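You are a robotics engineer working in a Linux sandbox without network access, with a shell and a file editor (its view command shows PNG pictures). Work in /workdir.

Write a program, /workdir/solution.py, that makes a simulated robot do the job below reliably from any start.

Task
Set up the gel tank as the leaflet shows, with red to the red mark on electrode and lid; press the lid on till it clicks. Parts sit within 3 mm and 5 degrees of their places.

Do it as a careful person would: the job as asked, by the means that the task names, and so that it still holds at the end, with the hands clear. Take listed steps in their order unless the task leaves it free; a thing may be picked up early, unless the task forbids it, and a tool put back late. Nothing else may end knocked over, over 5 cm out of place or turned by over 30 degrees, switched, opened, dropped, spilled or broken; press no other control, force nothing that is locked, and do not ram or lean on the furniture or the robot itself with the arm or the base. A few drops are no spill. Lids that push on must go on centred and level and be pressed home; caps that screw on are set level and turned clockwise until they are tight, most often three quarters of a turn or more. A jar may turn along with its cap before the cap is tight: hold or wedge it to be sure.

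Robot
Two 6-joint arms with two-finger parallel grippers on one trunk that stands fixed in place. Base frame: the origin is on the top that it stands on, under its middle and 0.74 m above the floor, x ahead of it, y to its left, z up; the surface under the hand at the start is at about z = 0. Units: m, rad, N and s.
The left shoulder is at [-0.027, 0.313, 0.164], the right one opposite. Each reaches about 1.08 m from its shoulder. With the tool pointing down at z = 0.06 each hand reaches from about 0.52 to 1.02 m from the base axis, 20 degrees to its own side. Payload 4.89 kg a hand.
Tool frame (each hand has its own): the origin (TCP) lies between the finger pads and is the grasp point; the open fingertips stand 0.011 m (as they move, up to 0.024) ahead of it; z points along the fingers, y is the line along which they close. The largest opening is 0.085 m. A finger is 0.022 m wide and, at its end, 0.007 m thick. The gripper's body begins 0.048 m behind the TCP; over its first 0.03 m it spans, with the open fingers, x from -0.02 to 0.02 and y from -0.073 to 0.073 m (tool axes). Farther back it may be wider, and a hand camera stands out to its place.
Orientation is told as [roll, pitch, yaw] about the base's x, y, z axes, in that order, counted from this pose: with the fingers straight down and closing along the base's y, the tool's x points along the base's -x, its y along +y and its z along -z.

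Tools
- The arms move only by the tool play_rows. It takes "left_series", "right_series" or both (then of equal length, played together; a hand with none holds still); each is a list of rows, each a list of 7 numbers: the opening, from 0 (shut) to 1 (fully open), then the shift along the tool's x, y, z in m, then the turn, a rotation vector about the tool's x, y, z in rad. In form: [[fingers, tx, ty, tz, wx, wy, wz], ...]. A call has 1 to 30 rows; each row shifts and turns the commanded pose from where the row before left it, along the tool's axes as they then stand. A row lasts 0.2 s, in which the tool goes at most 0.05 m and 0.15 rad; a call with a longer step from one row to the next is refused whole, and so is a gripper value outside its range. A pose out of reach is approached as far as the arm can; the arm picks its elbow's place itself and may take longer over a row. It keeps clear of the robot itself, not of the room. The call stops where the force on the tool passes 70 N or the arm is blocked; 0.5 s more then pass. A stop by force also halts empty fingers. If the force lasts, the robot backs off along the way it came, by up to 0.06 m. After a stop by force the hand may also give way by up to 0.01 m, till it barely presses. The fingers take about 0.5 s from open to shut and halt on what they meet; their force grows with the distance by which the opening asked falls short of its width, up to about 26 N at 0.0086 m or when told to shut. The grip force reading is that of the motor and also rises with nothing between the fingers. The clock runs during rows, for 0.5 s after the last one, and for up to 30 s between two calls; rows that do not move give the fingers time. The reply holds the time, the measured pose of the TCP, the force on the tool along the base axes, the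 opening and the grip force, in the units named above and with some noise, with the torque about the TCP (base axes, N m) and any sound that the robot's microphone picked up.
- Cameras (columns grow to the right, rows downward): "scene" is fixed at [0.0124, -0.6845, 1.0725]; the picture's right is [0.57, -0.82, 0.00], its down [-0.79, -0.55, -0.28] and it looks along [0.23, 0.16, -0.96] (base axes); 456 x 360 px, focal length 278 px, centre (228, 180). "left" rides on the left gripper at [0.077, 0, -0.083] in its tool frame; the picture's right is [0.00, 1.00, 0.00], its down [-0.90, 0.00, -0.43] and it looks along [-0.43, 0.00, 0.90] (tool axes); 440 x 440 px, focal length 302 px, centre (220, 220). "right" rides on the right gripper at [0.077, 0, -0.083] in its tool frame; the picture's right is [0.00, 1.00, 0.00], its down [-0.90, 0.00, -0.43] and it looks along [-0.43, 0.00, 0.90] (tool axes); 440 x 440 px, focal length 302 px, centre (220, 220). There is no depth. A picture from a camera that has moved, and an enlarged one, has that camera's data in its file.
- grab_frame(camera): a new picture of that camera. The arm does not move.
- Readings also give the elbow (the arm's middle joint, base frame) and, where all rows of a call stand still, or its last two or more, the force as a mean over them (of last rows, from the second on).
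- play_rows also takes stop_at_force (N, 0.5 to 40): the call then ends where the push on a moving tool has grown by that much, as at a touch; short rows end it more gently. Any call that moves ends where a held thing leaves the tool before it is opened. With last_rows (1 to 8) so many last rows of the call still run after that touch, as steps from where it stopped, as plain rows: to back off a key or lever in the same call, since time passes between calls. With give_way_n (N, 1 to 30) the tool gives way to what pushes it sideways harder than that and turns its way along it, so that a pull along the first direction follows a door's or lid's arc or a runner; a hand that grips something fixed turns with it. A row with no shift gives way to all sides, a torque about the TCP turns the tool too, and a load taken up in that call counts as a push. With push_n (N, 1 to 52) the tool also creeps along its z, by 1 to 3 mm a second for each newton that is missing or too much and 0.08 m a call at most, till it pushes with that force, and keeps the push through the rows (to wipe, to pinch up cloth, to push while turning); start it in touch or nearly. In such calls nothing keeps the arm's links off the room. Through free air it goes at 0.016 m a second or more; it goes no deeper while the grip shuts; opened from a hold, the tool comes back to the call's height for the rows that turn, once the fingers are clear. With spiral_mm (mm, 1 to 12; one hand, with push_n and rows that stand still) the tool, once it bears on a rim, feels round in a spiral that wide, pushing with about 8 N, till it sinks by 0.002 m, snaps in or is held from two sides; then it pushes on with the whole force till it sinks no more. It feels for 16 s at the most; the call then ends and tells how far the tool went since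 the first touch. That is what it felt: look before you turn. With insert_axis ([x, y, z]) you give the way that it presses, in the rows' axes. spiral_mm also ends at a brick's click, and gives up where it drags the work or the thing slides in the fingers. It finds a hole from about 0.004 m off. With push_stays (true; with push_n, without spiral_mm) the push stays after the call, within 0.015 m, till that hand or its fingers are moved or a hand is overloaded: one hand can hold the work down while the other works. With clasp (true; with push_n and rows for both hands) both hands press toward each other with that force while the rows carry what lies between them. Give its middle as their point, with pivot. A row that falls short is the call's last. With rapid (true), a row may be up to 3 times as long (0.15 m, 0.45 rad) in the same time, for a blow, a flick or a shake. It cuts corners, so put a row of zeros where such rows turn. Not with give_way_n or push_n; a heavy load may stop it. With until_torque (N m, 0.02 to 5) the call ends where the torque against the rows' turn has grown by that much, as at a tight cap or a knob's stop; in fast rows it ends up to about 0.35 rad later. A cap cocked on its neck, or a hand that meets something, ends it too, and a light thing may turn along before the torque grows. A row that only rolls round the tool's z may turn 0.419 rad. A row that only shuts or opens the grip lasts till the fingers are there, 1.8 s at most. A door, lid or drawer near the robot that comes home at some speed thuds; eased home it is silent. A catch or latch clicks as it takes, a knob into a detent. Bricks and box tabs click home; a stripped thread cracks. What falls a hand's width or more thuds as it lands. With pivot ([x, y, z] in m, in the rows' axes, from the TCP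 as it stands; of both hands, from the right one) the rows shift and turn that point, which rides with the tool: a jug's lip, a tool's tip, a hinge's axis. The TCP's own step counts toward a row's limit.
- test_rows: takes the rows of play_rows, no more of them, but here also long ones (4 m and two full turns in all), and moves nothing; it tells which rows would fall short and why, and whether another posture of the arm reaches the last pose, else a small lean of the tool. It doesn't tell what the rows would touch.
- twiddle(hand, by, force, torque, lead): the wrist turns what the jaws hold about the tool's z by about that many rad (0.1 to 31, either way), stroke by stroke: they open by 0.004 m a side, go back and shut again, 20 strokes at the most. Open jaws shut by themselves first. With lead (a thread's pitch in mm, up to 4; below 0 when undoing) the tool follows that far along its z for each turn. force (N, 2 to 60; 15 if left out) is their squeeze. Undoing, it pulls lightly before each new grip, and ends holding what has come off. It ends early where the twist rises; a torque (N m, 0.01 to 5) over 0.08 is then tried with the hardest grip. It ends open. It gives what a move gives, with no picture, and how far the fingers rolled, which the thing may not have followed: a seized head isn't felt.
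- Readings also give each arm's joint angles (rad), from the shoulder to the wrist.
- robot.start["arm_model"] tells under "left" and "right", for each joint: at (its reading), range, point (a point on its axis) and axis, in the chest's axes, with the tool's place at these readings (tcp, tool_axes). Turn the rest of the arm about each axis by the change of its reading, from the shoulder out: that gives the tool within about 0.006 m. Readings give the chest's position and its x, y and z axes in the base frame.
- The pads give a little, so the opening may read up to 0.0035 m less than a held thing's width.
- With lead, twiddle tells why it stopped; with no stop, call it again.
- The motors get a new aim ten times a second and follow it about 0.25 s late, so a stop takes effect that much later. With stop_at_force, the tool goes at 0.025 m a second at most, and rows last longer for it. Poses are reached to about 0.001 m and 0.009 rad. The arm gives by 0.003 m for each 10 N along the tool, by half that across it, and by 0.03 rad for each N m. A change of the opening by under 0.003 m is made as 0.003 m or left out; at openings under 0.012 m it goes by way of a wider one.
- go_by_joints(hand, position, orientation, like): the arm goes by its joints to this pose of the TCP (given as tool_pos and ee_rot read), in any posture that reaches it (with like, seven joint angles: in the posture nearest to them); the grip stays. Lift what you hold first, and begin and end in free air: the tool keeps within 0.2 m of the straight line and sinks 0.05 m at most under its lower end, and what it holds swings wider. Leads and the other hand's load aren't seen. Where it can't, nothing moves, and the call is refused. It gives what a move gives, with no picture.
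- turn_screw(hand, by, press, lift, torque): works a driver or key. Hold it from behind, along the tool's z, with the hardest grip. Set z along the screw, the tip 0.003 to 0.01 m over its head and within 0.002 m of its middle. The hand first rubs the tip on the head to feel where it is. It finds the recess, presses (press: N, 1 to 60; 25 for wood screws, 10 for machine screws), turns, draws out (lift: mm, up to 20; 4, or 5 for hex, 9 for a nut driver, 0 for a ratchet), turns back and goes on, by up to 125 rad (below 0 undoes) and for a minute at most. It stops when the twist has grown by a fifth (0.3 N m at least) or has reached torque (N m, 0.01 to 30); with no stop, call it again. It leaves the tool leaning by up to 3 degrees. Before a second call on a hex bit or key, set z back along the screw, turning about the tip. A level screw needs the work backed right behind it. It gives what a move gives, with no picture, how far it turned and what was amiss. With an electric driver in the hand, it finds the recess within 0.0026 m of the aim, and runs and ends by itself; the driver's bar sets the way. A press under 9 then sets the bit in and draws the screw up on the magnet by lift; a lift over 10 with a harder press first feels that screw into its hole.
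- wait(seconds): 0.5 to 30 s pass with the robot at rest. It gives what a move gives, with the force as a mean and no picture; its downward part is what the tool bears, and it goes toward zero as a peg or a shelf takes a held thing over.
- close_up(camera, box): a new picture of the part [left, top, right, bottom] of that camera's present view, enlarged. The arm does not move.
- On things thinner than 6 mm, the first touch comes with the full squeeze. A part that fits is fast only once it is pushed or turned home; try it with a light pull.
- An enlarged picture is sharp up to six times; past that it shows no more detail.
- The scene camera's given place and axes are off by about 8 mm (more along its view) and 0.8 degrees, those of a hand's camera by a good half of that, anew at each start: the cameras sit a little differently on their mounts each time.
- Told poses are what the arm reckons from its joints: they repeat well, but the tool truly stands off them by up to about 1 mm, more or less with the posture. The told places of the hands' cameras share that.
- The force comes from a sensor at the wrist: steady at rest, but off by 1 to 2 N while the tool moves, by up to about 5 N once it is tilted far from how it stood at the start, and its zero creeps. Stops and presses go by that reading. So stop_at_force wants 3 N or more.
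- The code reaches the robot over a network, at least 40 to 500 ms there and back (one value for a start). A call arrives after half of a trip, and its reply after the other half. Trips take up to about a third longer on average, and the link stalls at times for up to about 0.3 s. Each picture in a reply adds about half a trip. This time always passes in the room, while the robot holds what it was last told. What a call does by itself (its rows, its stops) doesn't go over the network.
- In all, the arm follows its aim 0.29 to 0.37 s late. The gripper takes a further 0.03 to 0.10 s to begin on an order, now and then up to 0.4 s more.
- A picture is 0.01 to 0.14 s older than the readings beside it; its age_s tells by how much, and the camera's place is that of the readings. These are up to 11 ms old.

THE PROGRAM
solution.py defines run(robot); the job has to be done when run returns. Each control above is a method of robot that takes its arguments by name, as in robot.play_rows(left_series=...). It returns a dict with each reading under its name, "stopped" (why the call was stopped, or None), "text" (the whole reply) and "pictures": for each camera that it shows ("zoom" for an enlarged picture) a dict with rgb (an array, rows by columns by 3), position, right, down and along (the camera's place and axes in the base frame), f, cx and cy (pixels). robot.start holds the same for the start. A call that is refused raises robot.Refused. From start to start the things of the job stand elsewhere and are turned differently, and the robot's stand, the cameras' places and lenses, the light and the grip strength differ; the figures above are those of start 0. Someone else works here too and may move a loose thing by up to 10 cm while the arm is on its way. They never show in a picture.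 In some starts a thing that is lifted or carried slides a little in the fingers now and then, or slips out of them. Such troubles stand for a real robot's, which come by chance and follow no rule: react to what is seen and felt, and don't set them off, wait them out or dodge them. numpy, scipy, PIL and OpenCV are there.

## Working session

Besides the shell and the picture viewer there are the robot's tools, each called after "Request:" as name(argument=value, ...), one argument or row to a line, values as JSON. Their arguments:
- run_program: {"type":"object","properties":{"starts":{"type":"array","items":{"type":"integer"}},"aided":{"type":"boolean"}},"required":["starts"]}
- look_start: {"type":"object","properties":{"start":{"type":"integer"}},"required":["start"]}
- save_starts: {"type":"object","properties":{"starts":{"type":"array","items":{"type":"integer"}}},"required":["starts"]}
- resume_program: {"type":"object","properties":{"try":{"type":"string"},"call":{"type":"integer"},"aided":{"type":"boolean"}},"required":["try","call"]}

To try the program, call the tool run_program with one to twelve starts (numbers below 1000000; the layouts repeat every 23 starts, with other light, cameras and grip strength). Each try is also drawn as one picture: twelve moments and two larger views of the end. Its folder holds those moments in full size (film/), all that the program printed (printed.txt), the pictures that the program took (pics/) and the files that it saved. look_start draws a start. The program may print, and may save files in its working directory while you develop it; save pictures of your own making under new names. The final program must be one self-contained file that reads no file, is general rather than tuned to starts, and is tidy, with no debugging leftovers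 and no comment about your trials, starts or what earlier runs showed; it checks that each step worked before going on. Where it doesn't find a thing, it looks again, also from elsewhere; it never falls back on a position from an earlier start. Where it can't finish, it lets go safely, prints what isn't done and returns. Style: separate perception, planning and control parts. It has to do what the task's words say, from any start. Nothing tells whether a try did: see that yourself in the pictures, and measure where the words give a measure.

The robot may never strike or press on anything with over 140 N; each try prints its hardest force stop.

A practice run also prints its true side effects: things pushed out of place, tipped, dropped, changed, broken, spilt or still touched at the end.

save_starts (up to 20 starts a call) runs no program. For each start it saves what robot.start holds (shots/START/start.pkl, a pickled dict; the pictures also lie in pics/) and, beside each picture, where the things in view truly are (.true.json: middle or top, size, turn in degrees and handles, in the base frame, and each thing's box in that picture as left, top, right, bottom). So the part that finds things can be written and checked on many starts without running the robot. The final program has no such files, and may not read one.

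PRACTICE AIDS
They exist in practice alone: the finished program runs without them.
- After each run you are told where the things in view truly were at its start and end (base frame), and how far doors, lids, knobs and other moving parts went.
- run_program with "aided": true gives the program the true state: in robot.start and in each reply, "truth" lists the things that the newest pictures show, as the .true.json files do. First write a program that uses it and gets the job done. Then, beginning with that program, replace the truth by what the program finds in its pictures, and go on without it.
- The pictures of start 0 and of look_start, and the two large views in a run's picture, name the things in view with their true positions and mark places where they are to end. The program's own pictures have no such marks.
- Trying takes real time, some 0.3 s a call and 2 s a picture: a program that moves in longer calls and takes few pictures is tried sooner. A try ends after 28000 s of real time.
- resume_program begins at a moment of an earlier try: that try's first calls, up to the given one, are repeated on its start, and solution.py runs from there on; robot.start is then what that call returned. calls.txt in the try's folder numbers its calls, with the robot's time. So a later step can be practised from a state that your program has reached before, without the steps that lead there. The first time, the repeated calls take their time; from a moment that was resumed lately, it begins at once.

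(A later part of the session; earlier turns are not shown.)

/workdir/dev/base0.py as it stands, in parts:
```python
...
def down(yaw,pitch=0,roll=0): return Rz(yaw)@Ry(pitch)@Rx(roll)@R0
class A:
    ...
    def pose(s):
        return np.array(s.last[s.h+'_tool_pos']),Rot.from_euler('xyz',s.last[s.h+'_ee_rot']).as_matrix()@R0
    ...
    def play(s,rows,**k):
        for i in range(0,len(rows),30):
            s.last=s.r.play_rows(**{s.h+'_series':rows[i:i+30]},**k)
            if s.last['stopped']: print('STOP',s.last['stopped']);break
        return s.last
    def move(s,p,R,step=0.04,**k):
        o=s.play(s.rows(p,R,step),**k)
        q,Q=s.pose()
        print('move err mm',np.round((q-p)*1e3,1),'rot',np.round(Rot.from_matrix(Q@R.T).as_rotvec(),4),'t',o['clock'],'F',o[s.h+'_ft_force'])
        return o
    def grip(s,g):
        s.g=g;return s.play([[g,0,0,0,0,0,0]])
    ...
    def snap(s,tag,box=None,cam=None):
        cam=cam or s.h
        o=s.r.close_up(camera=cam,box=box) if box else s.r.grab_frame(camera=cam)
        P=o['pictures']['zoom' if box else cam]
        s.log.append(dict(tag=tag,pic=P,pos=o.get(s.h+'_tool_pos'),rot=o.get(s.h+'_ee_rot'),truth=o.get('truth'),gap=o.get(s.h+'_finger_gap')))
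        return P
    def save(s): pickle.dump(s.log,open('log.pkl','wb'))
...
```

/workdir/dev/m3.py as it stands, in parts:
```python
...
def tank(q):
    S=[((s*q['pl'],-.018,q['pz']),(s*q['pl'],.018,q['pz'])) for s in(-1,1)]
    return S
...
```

View /workdir/dev/m.png

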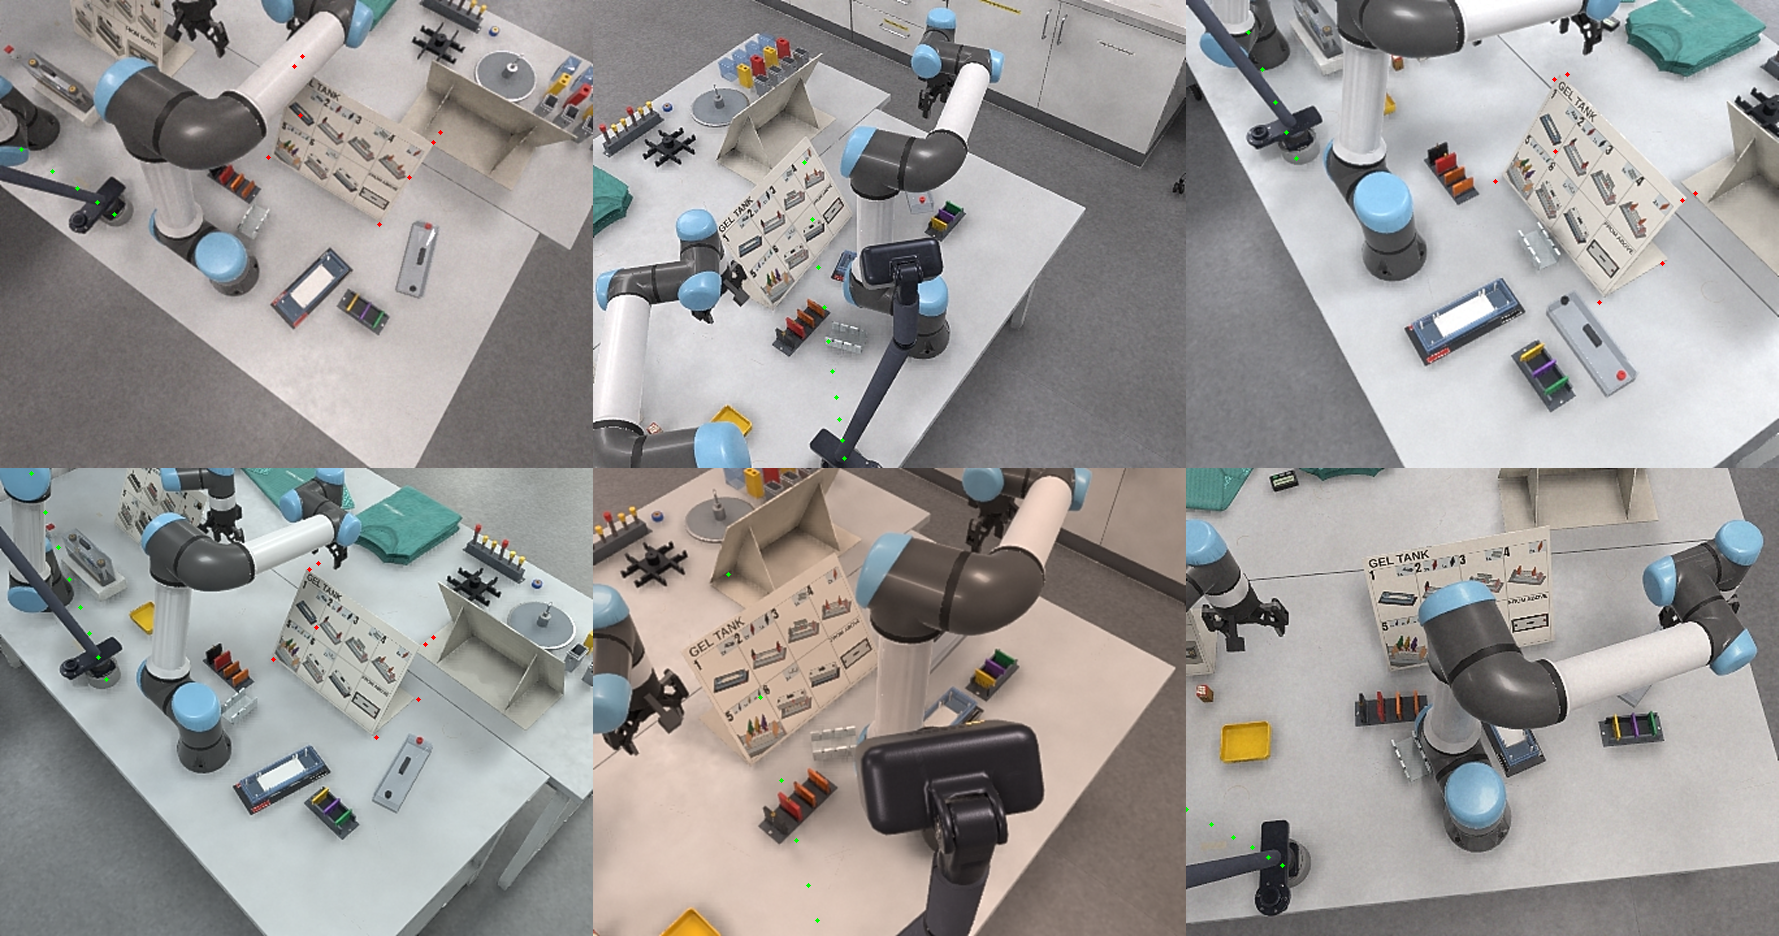

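```bash
cd /workdir; mkdir -p src; cat > src/10_geometry.py <<'E'


# ---------------------------------------------------------------------------
# Geometry
# ---------------------------------------------------------------------------

def rot(axis, angle):
    """Turn about the x, y or z axis (0, 1, 2); a list of angles gives a stack."""
    angle = np.asarray(angle, float)
    c, s = np.cos(angle), np.sin(angle)
    i, j = (axis + 1) % 3, (axis + 2) % 3
    m = np.zeros(angle.shape + (3, 3))
    m[..., axis, axis] = 1.0
    m[..., i, i], m[..., j, j], m[..., j, i], m[..., i, j] = c, c, s, -s
    return m


def frame(position=(0.0, 0.0, 0.0), axes=np.eye(3)):
    m = np.eye(4)
    m[:3, :3], m[:3, 3] = axes, position
    return m


def flat_frame(x, y, yaw=0.0, z=0.0):
    return frame((x, y, z), rot(2, yaw))


def turned(axis, angle):
    return frame(axes=rot(axis, angle))


def twist_frame(twist):
    """Frame from a shift and a rotation vector."""
    return frame(twist[:3], cv2.Rodrigues(np.array(twist[3:], float))[0])


def turn_vector(axes):
    return Rotation.from_matrix(axes).as_rotvec()


def inverse(m):
    return frame(-m[:3, :3].T @ m[:3, 3], m[:3, :3].T)


def carry(m, points):
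    return np.asarray(points) @ m[:3, :3].T + m[:3, 3]


def raised(m, height):
    return frame((0.0, 0.0, height)) @ m


def yaw_of(m):
    return np.arctan2(m[1, 0], m[0, 0])


def wrap(angle):
    return (angle + np.pi) % (2 * np.pi) - np.pi


def unit(v):
    return v / (np.linalg.norm(v, axis=-1, keepdims=True) + 1e-12)


def apart(a, b):
    """Distance and angle between two frames."""
    return (np.linalg.norm(a[:3, 3] - b[:3, 3]),
            np.linalg.norm(turn_vector(a[:3, :3].T @ b[:3, :3])))


def between(a, b, step, turn):
    """Frames on the straight way from a (left out) to b."""
    distance, angle = apart(a, b)
    count = int(max(1, np.ceil(distance / step), np.ceil(angle / turn)))
    spin = turn_vector(a[:3, :3].T @ b[:3, :3])
    return [frame(a[:3, 3] + (b[:3, 3] - a[:3, 3]) * t, a[:3, :3] @ cv2.Rodrigues(spin * t)[0])
            for t in np.arange(1, count + 1) / count]
E
cat > src/00_head.py <<'E'
"""Sets up a gel tank: electrodes, carrier, casting gates, combs and lid."""

import itertools
from dataclasses import dataclass, field

import cv2
import numpy as np
from scipy.spatial.transform import Rotation

MM = 1e-3
E
cat > src/40_arm.py <<'E'


# ---------------------------------------------------------------------------
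# Planning: the arms and what they must keep clear of
# ---------------------------------------------------------------------------

DOWN = np.diag([-1.0, 1.0, -1.0])       # tool axes with the fingers straight down
UPPER_ARM, FOREARM, WRIST, OFFSET, TOOL = 0.425, 0.392, 0.100, 0.134, 0.242


def beads(start, end, radius, count):
    """A capsule as a row of spheres (x, y, z, radius)."""
    return np.c_[np.linspace(start, end, count), np.full(count, radius)]


def hand_beads(gap):
    """Spheres round the gripper and its camera, in the tool's frame."""
    rows = [beads((0, 0, -0.26), (0, 0, -0.085), 0.041, 7),
            beads((0.045, 0, -0.110), (0.080, 0, -0.100), 0.028, 2)]
    for s in (-1, 1):
        rows += [beads((0, s * (gap / 2 + 0.012), -0.025),
                       (0, s * (gap / 4 + 0.031), -0.075), 0.020, 3)]
    for s, x in itertools.product((-1, 1), (-0.006, 0.006)):
        rows += [beads((x, s * (gap / 2 + 0.005), -0.005),
                       (x, s * (gap / 2 + 0.004), finger_reach(gap) - 0.005), 0.005, 2)]
    return np.vstack(rows)


def finger_reach(gap):
    """How far the fingertips stand ahead of the TCP at an opening."""
    return 0.024 - 0.013 * (gap / 0.085) ** 2.3


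class Arm:
    """Kinematics of one arm; a posture is its six joint angles."""

    def __init__(self, hand, start):
        model = start["arm_model"][hand]
        self.hand = hand
        self.side = 1.0 if hand == "right" else -1.0
        self.shoulder = np.array(start["chest position"]) + model["point"][0]
        self.low, self.high = np.delete(np.array(model["range"]), 2, axis=0).T

    def _links(self, q):
        """Heading of the arm's plane; elbow, wrist and tool in that plane's axes."""
        heading = rot(2, self.side * q[:, 0])
        pitch = rot(1, q[:, 1] + q[:, 2] - q[:, 3])
        elbow = UPPER_ARM * rot(1, q[:, 1])[:, :, 2]
        wrist = elbow + FOREARM * rot(1, q[:, 1] + q[:, 2])[:, :, 2]
        axes = (pitch @ rot(0, -self.side * (q[:, 4] - np.pi / 2))
                @ rot(2, -self.side * q[:, 5]) @ DOWN)
        tcp = wrist + (0, self.side * OFFSET, 0) + WRIST * pitch[:, :, 0] + TOOL * axes[:, :, 2]
        return heading, elbow, wrist, pitch[:, :, 0], tcp, axes

    def tools(self, q):
        """Tool frames of a list of postures."""
        heading, _, _, _, tcp, axes = self._links(np.atleast_2d(q))
        m = np.tile(np.eye(4), (len(tcp), 1, 1))
        m[:, :3, :3] = heading @ axes
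        m[:, :3, 3] = self.shoulder + np.einsum("nij,nj->ni", heading, tcp)
        return m

    def postures(self, tools):
        """Postures for a list of tool frames; NaN where out of reach."""
        tools = np.array(tools).reshape(-1, 4, 4)
        w = tools[:, :3, 3] - TOOL * tools[:, :3, 2] - self.shoulder
        radius = np.hypot(w[:, 0], w[:, 1])
        with np.errstate(invalid="ignore", divide="ignore"):
            heading = wrap(np.arctan2(w[:, 1], w[:, 0]) - np.arcsin(self.side * OFFSET / radius))
            m = rot(2, -heading) @ tools[:, :3, :3] @ DOWN
            pitch = np.arctan2(m[:, 0, 2], m[:, 2, 2])
            roll = -np.arcsin(np.clip(m[:, 1, 2], -1, 1))
            spin = np.arctan2(m[:, 1, 0], m[:, 1, 1])
            r = np.sqrt(radius ** 2 - OFFSET ** 2) - WRIST * np.cos(pitch)
            z = w[:, 2] + WRIST * np.sin(pitch)
            elbow = np.arccos((r * r + z * z - UPPER_ARM ** 2 - FOREARM ** 2)
                              / (2 * UPPER_ARM * FOREARM))
            lift = np.arctan2(r, z) - np.arctan2(FOREARM * np.sin(elbow),
                                                 UPPER_ARM + FOREARM * np.cos(elbow))
        return np.c_[self.side * heading, lift, elbow, lift + elbow - pitch,
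                     np.pi / 2 - self.side * roll, -self.side * spin]

    def slack(self, q):
        """Angle left to the nearest joint limit or straight wrist; -1 out of reach."""
        room = np.minimum(q - self.low, self.high - q).min(axis=1)
        room = np.minimum(room, np.pi / 2 - 0.3 - np.abs(q[:, 4] - np.pi / 2))
        return np.nan_to_num(room, nan=-1.0)

    def body(self, q, extra):
        """Spheres round the arm in each posture, by link; extra rides with the tool."""
        heading, elbow, wrist, out, tcp, axes = self._links(np.atleast_2d(q))
        zero, side = np.zeros_like(elbow), np.array([0.0, self.side, 0.0])

        def capsule(start, end, radius, count):
            t = np.linspace(0, 1, count)[:, None]
            return start[:, None] * (1 - t) + end[:, None] * t, np.full(count, radius)

        links = {
            "foot": [capsule(zero - (0, 0, 0.13), zero + (0, 0, 0.02), 0.063, 5),
                     capsule(zero + 0.05 * side, zero + 0.158 * side, 0.061, 4)],
            "upper": [capsule(0.1 * elbow + 0.138 * side, 0.92 * elbow + 0.138 * side, 0.051, 11),
                      capsule(elbow + 0.02 * side, elbow + 0.147 * side, 0.059, 4)],
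            "fore": [capsule(0.9 * elbow + 0.1 * wrist + 0.007 * side,
                             0.07 * elbow + 0.93 * wrist + 0.007 * side, 0.042, 11)],
            "wrist": [capsule(wrist - 0.013 * side, wrist + 0.127 * side, 0.042, 5),
                      capsule(wrist + OFFSET * side - 0.02 * out,
                              wrist + OFFSET * side + 0.07 * out, 0.042, 3)],
            "hand": [(tcp[:, None] + extra[:, :3] @ axes.transpose(0, 2, 1), extra[:, 3])],
        }
        return {name: (self.shoulder + np.concatenate([c for c, _ in rows], axis=1)
                       @ heading.transpose(0, 2, 1), np.concatenate([r for _, r in rows]))
                for name, rows in links.items()}


def join(*groups):
    return np.concatenate([c for c, _ in groups], axis=1), np.concatenate([r for _, r in groups])


def gap_between(a, b):
    """Least distance between two groups of spheres, for each posture."""
    square = ((a[0] ** 2).sum(-1)[:, :, None] + (b[0] ** 2).sum(-1)[:, None, :]
              - 2 * a[0] @ b[0].transpose(0, 2, 1))
    return (np.sqrt(np.maximum(square, 0)) - a[1][:, None] - b[1]).min(axis=(1, 2))


def gap_to_box(group, pose, half):
    d = np.abs(carry(inverse(pose), group[0])) - half
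    return (np.linalg.norm(np.maximum(d, 0), axis=-1)
            + np.minimum(d.max(axis=-1), 0) - group[1]).min(axis=1)


def gap_to_leaflet(group, pose):
    """Distance to the leaflet's stand, a prism with a sloping front."""
    p = carry(inverse(pose), group[0])
    corners = np.array([(0.0, 0.0), LEAFLET_TOP, (LEAFLET_DEPTH, 0.0)])
    nearest, inside = np.inf, True
    for a, b in zip(corners[:-1], corners[1:]):
        d, along = p[..., 1:] - a, b - a
        t = np.clip(d @ along / (along @ along), 0, 1)
        nearest = np.minimum(nearest, np.linalg.norm(d - t[..., None] * along, axis=-1))
        inside = inside & (d @ (-along[1], along[0]) < 0)
    across = np.abs(p[..., 0]) - LEAFLET_WIDTH / 2
    section = np.where(inside, -nearest, nearest)
    distance = (np.hypot(np.maximum(section, 0), np.maximum(across, 0))
                + np.minimum(np.maximum(section, across), 0))
    return (distance - group[1]).min(axis=1)


LEAFLET_WIDTH, LEAFLET_DEPTH, LEAFLET_TOP = 0.42, 0.193, (0.155, 0.265)
E
cat > dev/feas.py <<'E'
import json,pickle,sys
for f in ('00_head','10_geometry','40_arm'): exec(open(f'src/{f}.py').read())
def truth(i):
    th={}
    for k in (i,i+23,i+46,i+69):
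      for c in ('scene','left','right'):
        try: T=json.load(open(f'shots/{k}/pics/000_{c}.true.json'))['things']
        except: continue
        seen=set()
        for t in T:
            n=t['name']
            if n in seen: n+='2'
            seen.add(n); th.setdefault(n,t)
    return th
P=lambda t,z=0:flat_frame(t['centre'][0],t['centre'][1],np.radians(t['yaw']),z)
if __name__=='__main__':
  s=pickle.load(open('shots/0/start.pkl','rb'));arms={h:Arm(h,s) for h in('left','right')}
  for h,a in arms.items():
    q=np.delete(s['arm_model'][h]['at'],2);T=a.tools(q);print(T[0,:3,3],s[h+'_tool_pos'],a.postures(T)-q)
  mast=beads((0,0,0.05),(-0.2,0,0.8),0.07,12)
  for i in range(23):
    th=truth(i);tank=P(th['gel tank']);leaf=P(th['gel tank leaflet'])@frame((0,-.0965,0)) if 'gel tank leaflet' in th else None
    ops=[('R','red electrode plate',.056,.098,.066,1,.02),('B','black electrode plate',.056,-.098,.066,1,.02),('C','gel carrier',.036,0,.062,0,.07),('G','casting gate',.046,.057,.068,1,.02),('G','casting gate2',.046,-.057,.068,1,.02),
      ('p','purple well comb',.05,.028,.076,1,.02),('g','green well comb',.05,-.028,.076,1,.02),('L','safety lid',.064,0,.104,0,.03)]
    out=[]
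    h='left' if th['gel tank']['centre'][1]>0 else 'right';a=arms[h]
    def clear(T,gap):
        q=a.postures(T);sl=a.slack(q)
        if sl.min()<0.03: return -1,'J'
        b=a.body(q,hand_beads(gap))
        d=dict(s=gap_between(join(b['hand'],b['wrist']),b['foot']).min(),u=gap_between(b['hand'],join(b['upper'],b['fore'])).min(),m=gap_between(join(*b.values()),(mast[None,:,:3],mast[:,3])).min())
        if leaf is not None:d['l']=gap_to_leaflet(join(b['upper'],b['fore'],b['wrist'],b['hand']),leaf).min()
        k=min(d,key=d.get);return d[k],k
    for tag,n,zt,x,zp,thin,gap in ops:
        best=[]
        for tilt in (0,10,-10,20,-20,30,-30,40,-40):
          for f in(0,np.pi):
            for f2 in ((0,np.pi) if tag!='L' else (0,)):
              G=turned(2,f+thin*np.pi/2)@frame((0,0,-.008))@turned(1,np.radians(tilt))@frame((0,0,.018),DOWN)
              A=P(th[n],zt)@G;B=tank@flat_frame(x,0,f2,zp)@G
              c1=clear([A,raised(A,.045)],gap);c2=clear([B,raised(B,.055)],gap)
              c=min(c1,c2);best.append((min(c[0],.03)-abs(tilt)*2e-4,c[0],tilt,c[1]+('P' if c1<c2 else 'T')))
        b=max(best);out.append(f"{tag}:{b[1]*1e3:.0f}/{b[2]}{b[3]}" if b[0]<.0299 else f"{tag}:ok")
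    print(i,h,'' if leaf is not None else 'noleaf',' '.join(out))
E
python3 dev/feas.py
```

```text
[ 0.46759216 -0.08251557  0.32870413] [0.4675, -0.0825, 0.3286] [[-2.22044605e-16  3.33066907e-16 -6.66133815e-16 -2.22044605e-16
   0.00000000e+00 -2.22044605e-16]]
[ 0.65336281 -0.28174962  0.27228399] [0.6532, -0.2818, 0.2722] [[-1.66533454e-16 -5.55111512e-16  8.88178420e-16  2.22044605e-16
   0.00000000e+00 -1.65666092e-16]]
0 right  R:ok B:ok C:58/-20sP G:ok G:ok p:ok g:ok L:ok
1 left  R:ok B:ok C:ok G:ok G:ok p:ok g:ok L:12/0lP
2 right noleaf R:71/-20mT B:ok C:ok G:47/10mT G:ok p:70/10mT g:ok L:ok
3 left  R:ok B:ok C:ok G:ok G:ok p:ok g:ok L:ok
4 left  R:ok B:ok C:ok G:ok G:ok p:ok g:ok L:ok
5 left  R:ok B:ok C:ok G:ok G:53/10lP p:ok g:39/20lP L:34/-20lP
6 right noleaf R:ok B:34/-10sT C:57/-10sP G:ok G:50/30sT p:ok g:44/20sT L:54/10mT
7 right noleaf R:ok B:ok C:ok G:ok G:ok p:ok g:ok L:ok
8 left  R:ok B:ok C:ok G:ok G:ok p:ok g:ok L:ok
9 left  R:ok B:ok C:ok G:ok G:ok p:ok g:ok L:40/20lP
10 right  R:ok B:ok C:ok G:ok G:ok p:ok g:ok L:ok
11 right  R:ok B:ok C:20/0lP G:ok G:ok p:ok g:ok L:ok
12 left  R:ok B:ok C:ok G:ok G:ok p:ok g:ok L:ok
13 right  R:51/20mT B:ok C:16/-10sP G:74/20mT G:ok p:50/10mT g:ok L:81/-10mT
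14 left  R:ok B:ok C:ok G:ok G:ok p:ok g:ok L:ok
15 right noleaf R:ok B:ok C:34/10sP G:ok G:ok p:ok g:ok L:ok
16 left  R:ok B:ok C:ok G:ok G:ok p:ok g:ok L:ok
17 left  R:ok B:ok C:ok G:ok G:ok p:ok g:ok L:ok
18 left  R:ok B:ok C:ok G:ok G:ok p:ok g:75/10lP L:-1000/0JT
19 left  R:ok B:ok C:ok G:ok G:ok p:ok g:ok L:ok
20 left  R:ok B:ok C:ok G:ok G:ok p:ok g:37/20lP L:ok
21 left  R:ok B:ok C:ok G:ok G:ok p:ok g:ok L:ok
22 left  R:ok B:ok C:ok G:77/-10lP G:68/10lP p:ok g:ok L:22/0lP
```

Request:
save_starts(
  starts=[30,31,32,33,34,35,36,37,38,39,40,41,42,43,44,45,48,52,53,61],
)

```text
shots/30: start.pkl, pics/000_scene.true.json, pics/000_right.true.json, pics/000_left.true.json
shots/31: start.pkl, pics/000_scene.true.json, pics/000_right.true.json, pics/000_left.true.json
shots/32: start.pkl, pics/000_scene.true.json, pics/000_right.true.json, pics/000_left.true.json
shots/33: start.pkl, pics/000_scene.true.json, pics/000_right.true.json, pics/000_left.true.json
shots/34: start.pkl, pics/000_scene.true.json, pics/000_right.true.json, pics/000_left.true.json
shots/35: start.pkl, pics/000_scene.true.json, pics/000_right.true.json, pics/000_left.true.json
shots/36: start.pkl, pics/000_scene.true.json, pics/000_right.true.json, pics/000_left.true.json
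shots/37: start.pkl, pics/000_scene.true.json, pics/000_right.true.json, pics/000_left.true.json
shots/38: start.pkl, pics/000_scene.true.json, pics/000_right.true.json, pics/000_left.true.json
shots/39: start.pkl, pics/000_scene.true.json, pics/000_right.true.json, pics/000_left.true.json
shots/40: start.pkl, pics/000_scene.true.json, pics/000_right.true.json, pics/000_left.true.json
shots/41: start.pkl, pics/000_scene.true.json, pics/000_right.true.json, pics/000_left.true.json
shots/42: start.pkl, pics/000_scene.true.json, pics/000_right.true.json, pics/000_left.true.json
shots/43: start.pkl, pics/000_scene.true.json, pics/000_right.true.json, pics/000_left.true.json
shots/44: start.pkl, pics/000_scene.true.json, pics/000_right.true.json, pics/000_left.true.json
shots/45: start.pkl, pics/000_scene.true.json, pics/000_right.true.json, pics/000_left.true.json
shots/48: start.pkl, pics/000_scene.true.json, pics/000_right.true.json, pics/000_left.true.json
shots/52: start.pkl, pics/000_scene.true.json, pics/000_right.true.json, pics/000_left.true.json
shots/53: start.pkl, pics/000_scene.true.json, pics/000_right.true.json, pics/000_left.true.json
shots/61: start.pkl, pics/000_scene.true.json, pics/000_right.true.json, pics/000_left.true.json
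```

```bash
cd /workdir; cat > dev/e3.py <<'E'
def run(robot):
    a=A(robot,'left')
    p,R=a.pose()
    a.move(p+[0,0,0.08],R)
    a.move([0.5,0.0,0.38],R)
    def show(tag):
        p,R=a.pose();print(tag,np.round(p*1e3,1),a.last['left_ee_rot'],a.last['left_ft_force'],a.last['left_finger_gap'],a.last['left_gripper_force'],a.last['stopped'],a.last['clock'])
    a.move([0.62,0.0,0.1],down(0.5))
    for i in range(3): a.play([[1,0,0,0,0,0,0]]);show('zero')
    a.last=robot.wait(seconds=1);show('wait')
    for i in range(4): a.play([[1,0.0003,0,0,0,0,0]]);show('x+.3')
    for i in range(4): a.play([[1,-0.0003,0,0,0,0,0]]);show('x-.3')
    for i in range(4): a.play([[1,0,0.0005,0,0,0,0]]);show('y+.5')
    for i in range(3): a.play([[1,0,0,0,0,0,0.003]]);show('rz+.003')
    for i in range(3): a.play([[1,0,0,0,0,0,-0.003]]);show('rz-.003')
    for i in range(3): a.play([[1,0,0,0,0.003,0,0]]);show('rx+.003')
    for i in range(3):
        a.play([[1,0,0,-0.02,0,0,0]]);show('up')
        a.play([[1,0,0,0.02,0,0,0]]);show('down')
    for g in (1,0.8,0.66,0.3,0.2,0.0):
        a.grip(g);show('grip %g'%g)
        a.snap('g%g'%g)
        a.move([0.62,0.0,0.035],down(0.5))
        a.play([[g,0,0,0.004,0,0,0]]*8,stop_at_force=4);show('touch')
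        if g==1: print(a.last['text'])
        a.last=robot.wait(seconds=.5);show('wait')
        a.play([[g,0,0,0,0,0,0]]);show('zero')
        a.move([0.62,0.0,0.06],down(0.5))
    a.save()
E
cat dev/base0.py dev/e3.py > solution.py
```

```text
(no output)
```

Request:
run_program(
  starts=[1],
)

```text
start 1: the program ran to its end; ended at 104 s after 76 calls; force stops 0; side effects: none; picture: runs/008_start1/film.png
truly, at the start (base frame, m): gel tank middle [0.63, 0.283, 0.024], turned 133.0 degrees; gel carrier middle [0.503, 0.197, 0.018], turned 163.0 degrees; black electrode plate middle [0.238, 0.153, 0.038], turned 45.0 degrees; red electrode plate middle [0.268, 0.183, 0.038], turned 45.0 degrees; casting gate middle [0.298, 0.213, 0.025], turned 45.0 degrees; casting gate middle [0.327, 0.243, 0.025], turned 45.0 degrees; green well comb middle [0.786, 0.546, 0.028], turned 45.0 degrees; yellow well comb middle [0.727, 0.486, 0.028], turned 45.0 degrees; purple well comb middle [0.757, 0.516, 0.028], turned 45.0 degrees; safety lid middle [0.652, 0.699, 0.032], turned 1.0 degrees; gel tank leaflet middle [0.359, 0.51, 0.133], turned 41.0 degrees
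truly, at the end (base frame, m): gel tank middle [0.63, 0.283, 0.024], turned 133.0 degrees; gel carrier middle [0.503, 0.197, 0.018], turned 163.0 degrees; black electrode plate middle [0.238, 0.153, 0.038], turned 45.0 degrees; red electrode plate middle [0.268, 0.183, 0.038], turned 45.0 degrees; green well comb middle [0.786, 0.546, 0.028], turned 45.0 degrees; yellow well comb middle [0.727, 0.486, 0.028], turned 45.0 degrees; purple well comb middle [0.757, 0.516, 0.028], turned 45.0 degrees; safety lid middle [0.652, 0.699, 0.032], turned 1.0 degrees
 0.7 -0.2 -1. ] rot [-0.0058  0.0002 -0.001 ] t 79.5 F [0.7, -0.1, 0.7]
STOP stopped in row 5 (left hand): the force on the tool changed by as much as was asked; the commanded pose now lies on the row's line, as far along as the tool got
touch [ 6.208e+02 -2.000e-01  2.400e+01] [-0.004, 0.002, 0.499] [0.9, 0.3, 1.7] 0.0256 0.7 stopped in row 5 (left hand): the force on the tool changed by as much as was asked; the commanded pose now lies on the row's line, as far along as the tool got 81.4
wait [ 6.208e+02 -2.000e-01  2.410e+01] [-0.005, 0.003, 0.499] [0.6, 0.0, 1.0] 0.0252 0.0 None 82.8
zero [ 6.208e+02 -2.000e-01  2.410e+01] [-0.005, 0.003, 0.499] [0.5, -0.1, 1.1] 0.0252 0.2 None 84.1
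move err mm [ 0.   0.  -0.1] rot [ 0.0019 -0.0035 -0.001 ] t 85.3 F [0.1, 0.4, -0.5]
grip 0.2 [ 6.20e+02 -1.00e-01  5.99e+01] [0.0, -0.004, 0.499] [0.4, 0.3, -0.4] 0.0173 0.0 None 86.8
move err mm [-0.7  0.3 -0.4] rot [-0.0037  0.0026 -0.001 ] t 88.6 F [0.4, 0.0, 0.5]
STOP stopped in row 5 (left hand): the force on the tool changed by as much as was asked; the commanded pose now lies on the row's line, as far along as the tool got
touch [619.8   0.   24.3] [0.0, 0.004, 0.499] [0.0, 0.2, 1.7] 0.0173 0.4 stopped in row 5 (left hand): the force on the tool changed by as much as was asked; the commanded pose now lies on the row's line, as far along as the tool got 90.5
wait [619.7   0.   24.3] [0.0, 0.004, 0.499] [0.1, 0.3, 1.3] 0.0173 0.0 None 91.9
zero [619.7   0.   24.3] [0.0, 0.004, 0.499] [0.2, 0.1, 1.3] 0.0173 0.0 None 93.1
move err mm [-0.3 -0.2 -0.2] rot [-0.0037  0.0026 -0.001 ] t 94.4 F [0.1, 0.0, 0.2]
grip 0 [ 6.198e+02 -2.000e-01  5.980e+01] [0.0, 0.004, 0.499] [-0.1, -0.1, -0.1] 0.0 26.3 None 95.9
move err mm [ 0.3  0.4 -0.4] rot [ 0.0058 -0.0002 -0.001 ] t 97.7 F [0.2, -0.3, 0.8]
STOP stopped in row 5 (left hand): the force on the tool changed by as much as was asked; the commanded pose now lies on the row's line, as far along as the tool got
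touch [6.203e+02 4.000e-01 2.410e+01] [0.003, -0.003, 0.499] [0.4, -0.1, 1.3] 0.0 25.4 stopped in row 5 (left hand): the force on the tool changed by as much as was asked; the commanded pose now lies on the row's line, as far along as the tool got 99.7
wait [6.203e+02 4.000e-01 2.410e+01] [0.003, -0.003, 0.499] [0.4, 0.0, 0.9] 0.0 25.6 None 101.1
zero [6.203e+02 4.000e-01 2.410e+01] [0.003, -0.003, 0.499] [0.4, -0.1, 0.9] 0.0 25.3 None 102.4
move err mm [-0.3  0.6 -0.5] rot [-0.0061 -0.0034 -0.001 ] t 103.6 F [0.6, 0.3, 0.1]
```

```bash
cd /workdir; sed 's/stopped in row.*as the tool got/STOP/' runs/008_start1/printed.txt | grep -v "^right\|^chest\|^move\|^STOP" | cut -c1-150 | head -80
```

```text
zero [620.   -0.  100.3] [-0.005, 0.003, 0.499] [0.0, 0.2, 0.4] 0.0853 0.0 None 8.9
zero [620.   -0.  100.3] [-0.005, 0.003, 0.499] [-0.1, 0.4, 0.4] 0.0853 0.1 None 10.2
zero [620.   -0.  100.3] [-0.005, 0.003, 0.499] [0.0, 0.5, 0.4] 0.0853 0.0 None 11.5
wait [620.   -0.  100.3] [-0.005, 0.003, 0.499] [-0.1, 0.4, 0.4] 0.0853 0.2 None 13.4
x+.3 [620.   -0.  100.3] [-0.005, 0.003, 0.499] [-0.1, 0.6, 0.4] 0.0853 0.0 None 14.7
x+.3 [619.4  -1.2 100.1] [-0.005, 0.003, 0.499] [0.3, 0.5, 0.4] 0.0853 0.1 None 16.0
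x+.3 [619.4  -1.2 100.2] [-0.005, 0.003, 0.499] [0.3, 0.7, 0.4] 0.0853 0.0 None 17.2
x+.3 [ 6.188e+02 -3.000e-01  1.001e+02] [-0.005, 0.002, 0.499] [0.5, 0.0, 0.4] 0.0853 0.1 None 18.5
x-.3 [ 6.187e+02 -4.000e-01  1.000e+02] [-0.005, 0.003, 0.499] [0.5, 0.1, 0.3] 0.0853 0.1 None 19.8
x-.3 [ 6.187e+02 -4.000e-01  1.000e+02] [-0.005, 0.003, 0.499] [0.3, 0.3, 0.4] 0.0853 0.0 None 21.0
x-.3 [619.8  -0.  100. ] [-0.004, 0.003, 0.499] [0.5, 0.5, 0.6] 0.0853 0.0 None 22.2
x-.3 [ 6.197e+02 -2.000e-01  1.001e+02] [-0.005, 0.003, 0.499] [0.5, 0.3, 0.5] 0.0853 0.1 None 23.5
y+.5 [ 6.197e+02 -2.000e-01  1.001e+02] [-0.005, 0.003, 0.499] [0.3, 0.3, 0.7] 0.0853 0.1 None 24.7
y+.5 [619.5   1.  100.1] [-0.005, 0.002, 0.499] [0.4, 0.3, 0.6] 0.0853 0.1 None 26.0
y+.5 [619.4   0.8 100. ] [-0.005, 0.003, 0.499] [0.5, 0.1, 0.6] 0.0853 0.1 None 27.2
y+.5 [618.4   1.2 100. ] [-0.005, 0.002, 0.499] [0.9, 0.1, 0.3] 0.0853 0.0 None 28.5
rz+.003 [618.4   1.2 100. ] [-0.005, 0.003, 0.499] [0.9, 0.1, 0.3] 0.0853 0.0 None 29.7
rz+.003 [618.4   1.2 100. ] [-0.005, 0.003, 0.499] [0.7, 0.0, 0.4] 0.0853 0.1 None 31.0
rz+.003 [618.4   1.2 100. ] [-0.006, 0.004, 0.49] [0.5, 0.2, 0.4] 0.0853 0.1 None 32.3
rz-.003 [618.4   1.2 100. ] [-0.006, 0.004, 0.49] [0.5, 0.4, 0.5] 0.0853 0.0 None 33.5
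rz-.003 [618.4   1.2 100. ] [-0.005, 0.004, 0.499] [0.3, 0.1, 0.4] 0.0853 0.1 None 34.8
rz-.003 [618.4   1.2 100. ] [-0.005, 0.004, 0.499] [0.6, 0.2, 0.3] 0.0853 0.1 None 36.0
rx+.003 [618.4   1.2 100. ] [-0.005, 0.004, 0.499] [0.5, 0.3, 0.5] 0.0853 0.1 None 37.3
rx+.003 [618.4   1.2 100. ] [-0.005, 0.004, 0.499] [0.4, 0.4, 0.6] 0.0853 0.1 None 38.5
rx+.003 [618.3   1.2  99.9] [-0.012, -0.002, 0.499] [0.4, 0.0, 0.3] 0.0853 0.0 None 39.8
up [618.9   1.8 120.5] [-0.012, -0.002, 0.499] [0.7, 0.5, 0.4] 0.0853 0.2 None 41.0
down [619.3   1.6 100.9] [-0.012, -0.002, 0.499] [0.6, -0.2, 0.8] 0.0853 0.1 None 42.3
up [618.8   1.7 120.1] [-0.012, -0.002, 0.499] [0.4, 0.2, 0.1] 0.0853 0.1 None 43.5
down [619.2   1.5 100.6] [-0.012, -0.002, 0.499] [0.7, -0.1, 0.6] 0.0853 0.1 None 44.8
up [618.2   2.  120.1] [-0.012, -0.002, 0.499] [0.4, 0.1, 0.1] 0.0853 0.1 None 46.0
down [618.6   1.8 100.3] [-0.012, -0.002, 0.499] [0.8, 0.0, 0.6] 0.0853 0.1 None 47.2
grip 1 [618.6   1.8 100.3] [-0.012, -0.002, 0.499] [0.8, 0.2, 0.6] 0.0853 0.0 None 48.5
touch [ 6.202e+02 -5.000e-01  1.090e+01] [0.0, 0.006, 0.499] [0.6, -0.3, 1.4] 0.0853 0.2 STOP 53.1
clock: 53.1
left_tool_pos: [0.6202, -0.0005, 0.0109]
left_ee_rot: [0.0, 0.006, 0.499]
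left_ft_force: [0.6, -0.3, 1.4]
left_moment: [0.05, 0.11, 0.02]
left_finger_gap: 0.0853
left_gripper_force: 0.2
left_joint angles: [0.45, 0.702, 0.0, 1.513, 2.211, 1.567, 0.949]
left_elbow: [0.304, 0.2941, 0.489]
left joints allow a turn about the tool's z of: [4.014, -2.094]
wait [ 6.202e+02 -4.000e-01  1.100e+01] [0.0, 0.006, 0.499] [0.7, -0.1, 1.0] 0.0853 0.2 None 54.5
zero [ 6.202e+02 -4.000e-01  1.100e+01] [0.0, 0.006, 0.499] [0.6, 0.0, 0.8] 0.0853 0.4 None 55.8
grip 0.8 [ 6.199e+02 -4.000e-01  5.940e+01] [0.004, -0.002, 0.499] [0.5, -0.1, 0.1] 0.0684 0.1 None 58.7
touch [6.201e+02 6.000e-01 1.670e+01] [0.004, -0.002, 0.499] [0.2, 0.6, 1.7] 0.0684 0.0 STOP 62.8
wait [6.201e+02 4.000e-01 1.670e+01] [0.004, -0.002, 0.499] [0.2, 0.3, 0.8] 0.0684 0.1 None 64.1
zero [6.201e+02 4.000e-01 1.670e+01] [0.004, -0.002, 0.499] [0.3, 0.2, 1.2] 0.0684 0.1 None 65.4
grip 0.66 [6.199e+02 5.000e-01 6.040e+01] [-0.009, 0.002, 0.508] [0.8, 0.0, -0.2] 0.0565 0.0 None 68.3
touch [ 6.197e+02 -6.000e-01  2.010e+01] [0.004, 0.0, 0.499] [0.7, 0.8, 1.4] 0.0565 0.1 STOP 72.2
wait [619.7  -0.7  20.1] [0.004, -0.002, 0.499] [0.8, 0.4, 1.0] 0.0565 0.0 None 73.6
zero [619.7  -0.7  20.1] [0.004, -0.002, 0.499] [0.7, 0.5, 0.7] 0.0565 0.1 None 74.8
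grip 0.3 [6.195e+02 3.000e-01 6.000e+01] [0.004, -0.002, 0.499] [0.6, -0.2, -0.3] 0.0252 0.0 None 77.6
touch [ 6.208e+02 -2.000e-01  2.400e+01] [-0.004, 0.002, 0.499] [0.9, 0.3, 1.7] 0.0256 0.7 STOP 81.4
wait [ 6.208e+02 -2.000e-01  2.410e+01] [-0.005, 0.003, 0.499] [0.6, 0.0, 1.0] 0.0252 0.0 None 82.8
zero [ 6.208e+02 -2.000e-01  2.410e+01] [-0.005, 0.003, 0.499] [0.5, -0.1, 1.1] 0.0252 0.2 None 84.1
grip 0.2 [ 6.20e+02 -1.00e-01  5.99e+01] [0.0, -0.004, 0.499] [0.4, 0.3, -0.4] 0.0173 0.0 None 86.8
touch [619.8   0.   24.3] [0.0, 0.004, 0.499] [0.0, 0.2, 1.7] 0.0173 0.4 STOP 90.5
wait [619.7   0.   24.3] [0.0, 0.004, 0.499] [0.1, 0.3, 1.3] 0.0173 0.0 None 91.9
zero [619.7   0.   24.3] [0.0, 0.004, 0.499] [0.2, 0.1, 1.3] 0.0173 0.0 None 93.1
grip 0 [ 6.198e+02 -2.000e-01  5.980e+01] [0.0, 0.004, 0.499] [-0.1, -0.1, -0.1] 0.0 26.3 None 95.9
touch [6.203e+02 4.000e-01 2.410e+01] [0.003, -0.003, 0.499] [0.4, -0.1, 1.3] 0.0 25.4 STOP 99.7
wait [6.203e+02 4.000e-01 2.410e+01] [0.003, -0.003, 0.499] [0.4, 0.0, 0.9] 0.0 25.6 None 101.1
zero [6.203e+02 4.000e-01 2.410e+01] [0.003, -0.003, 0.499] [0.4, -0.1, 0.9] 0.0 25.3 None 102.4
```

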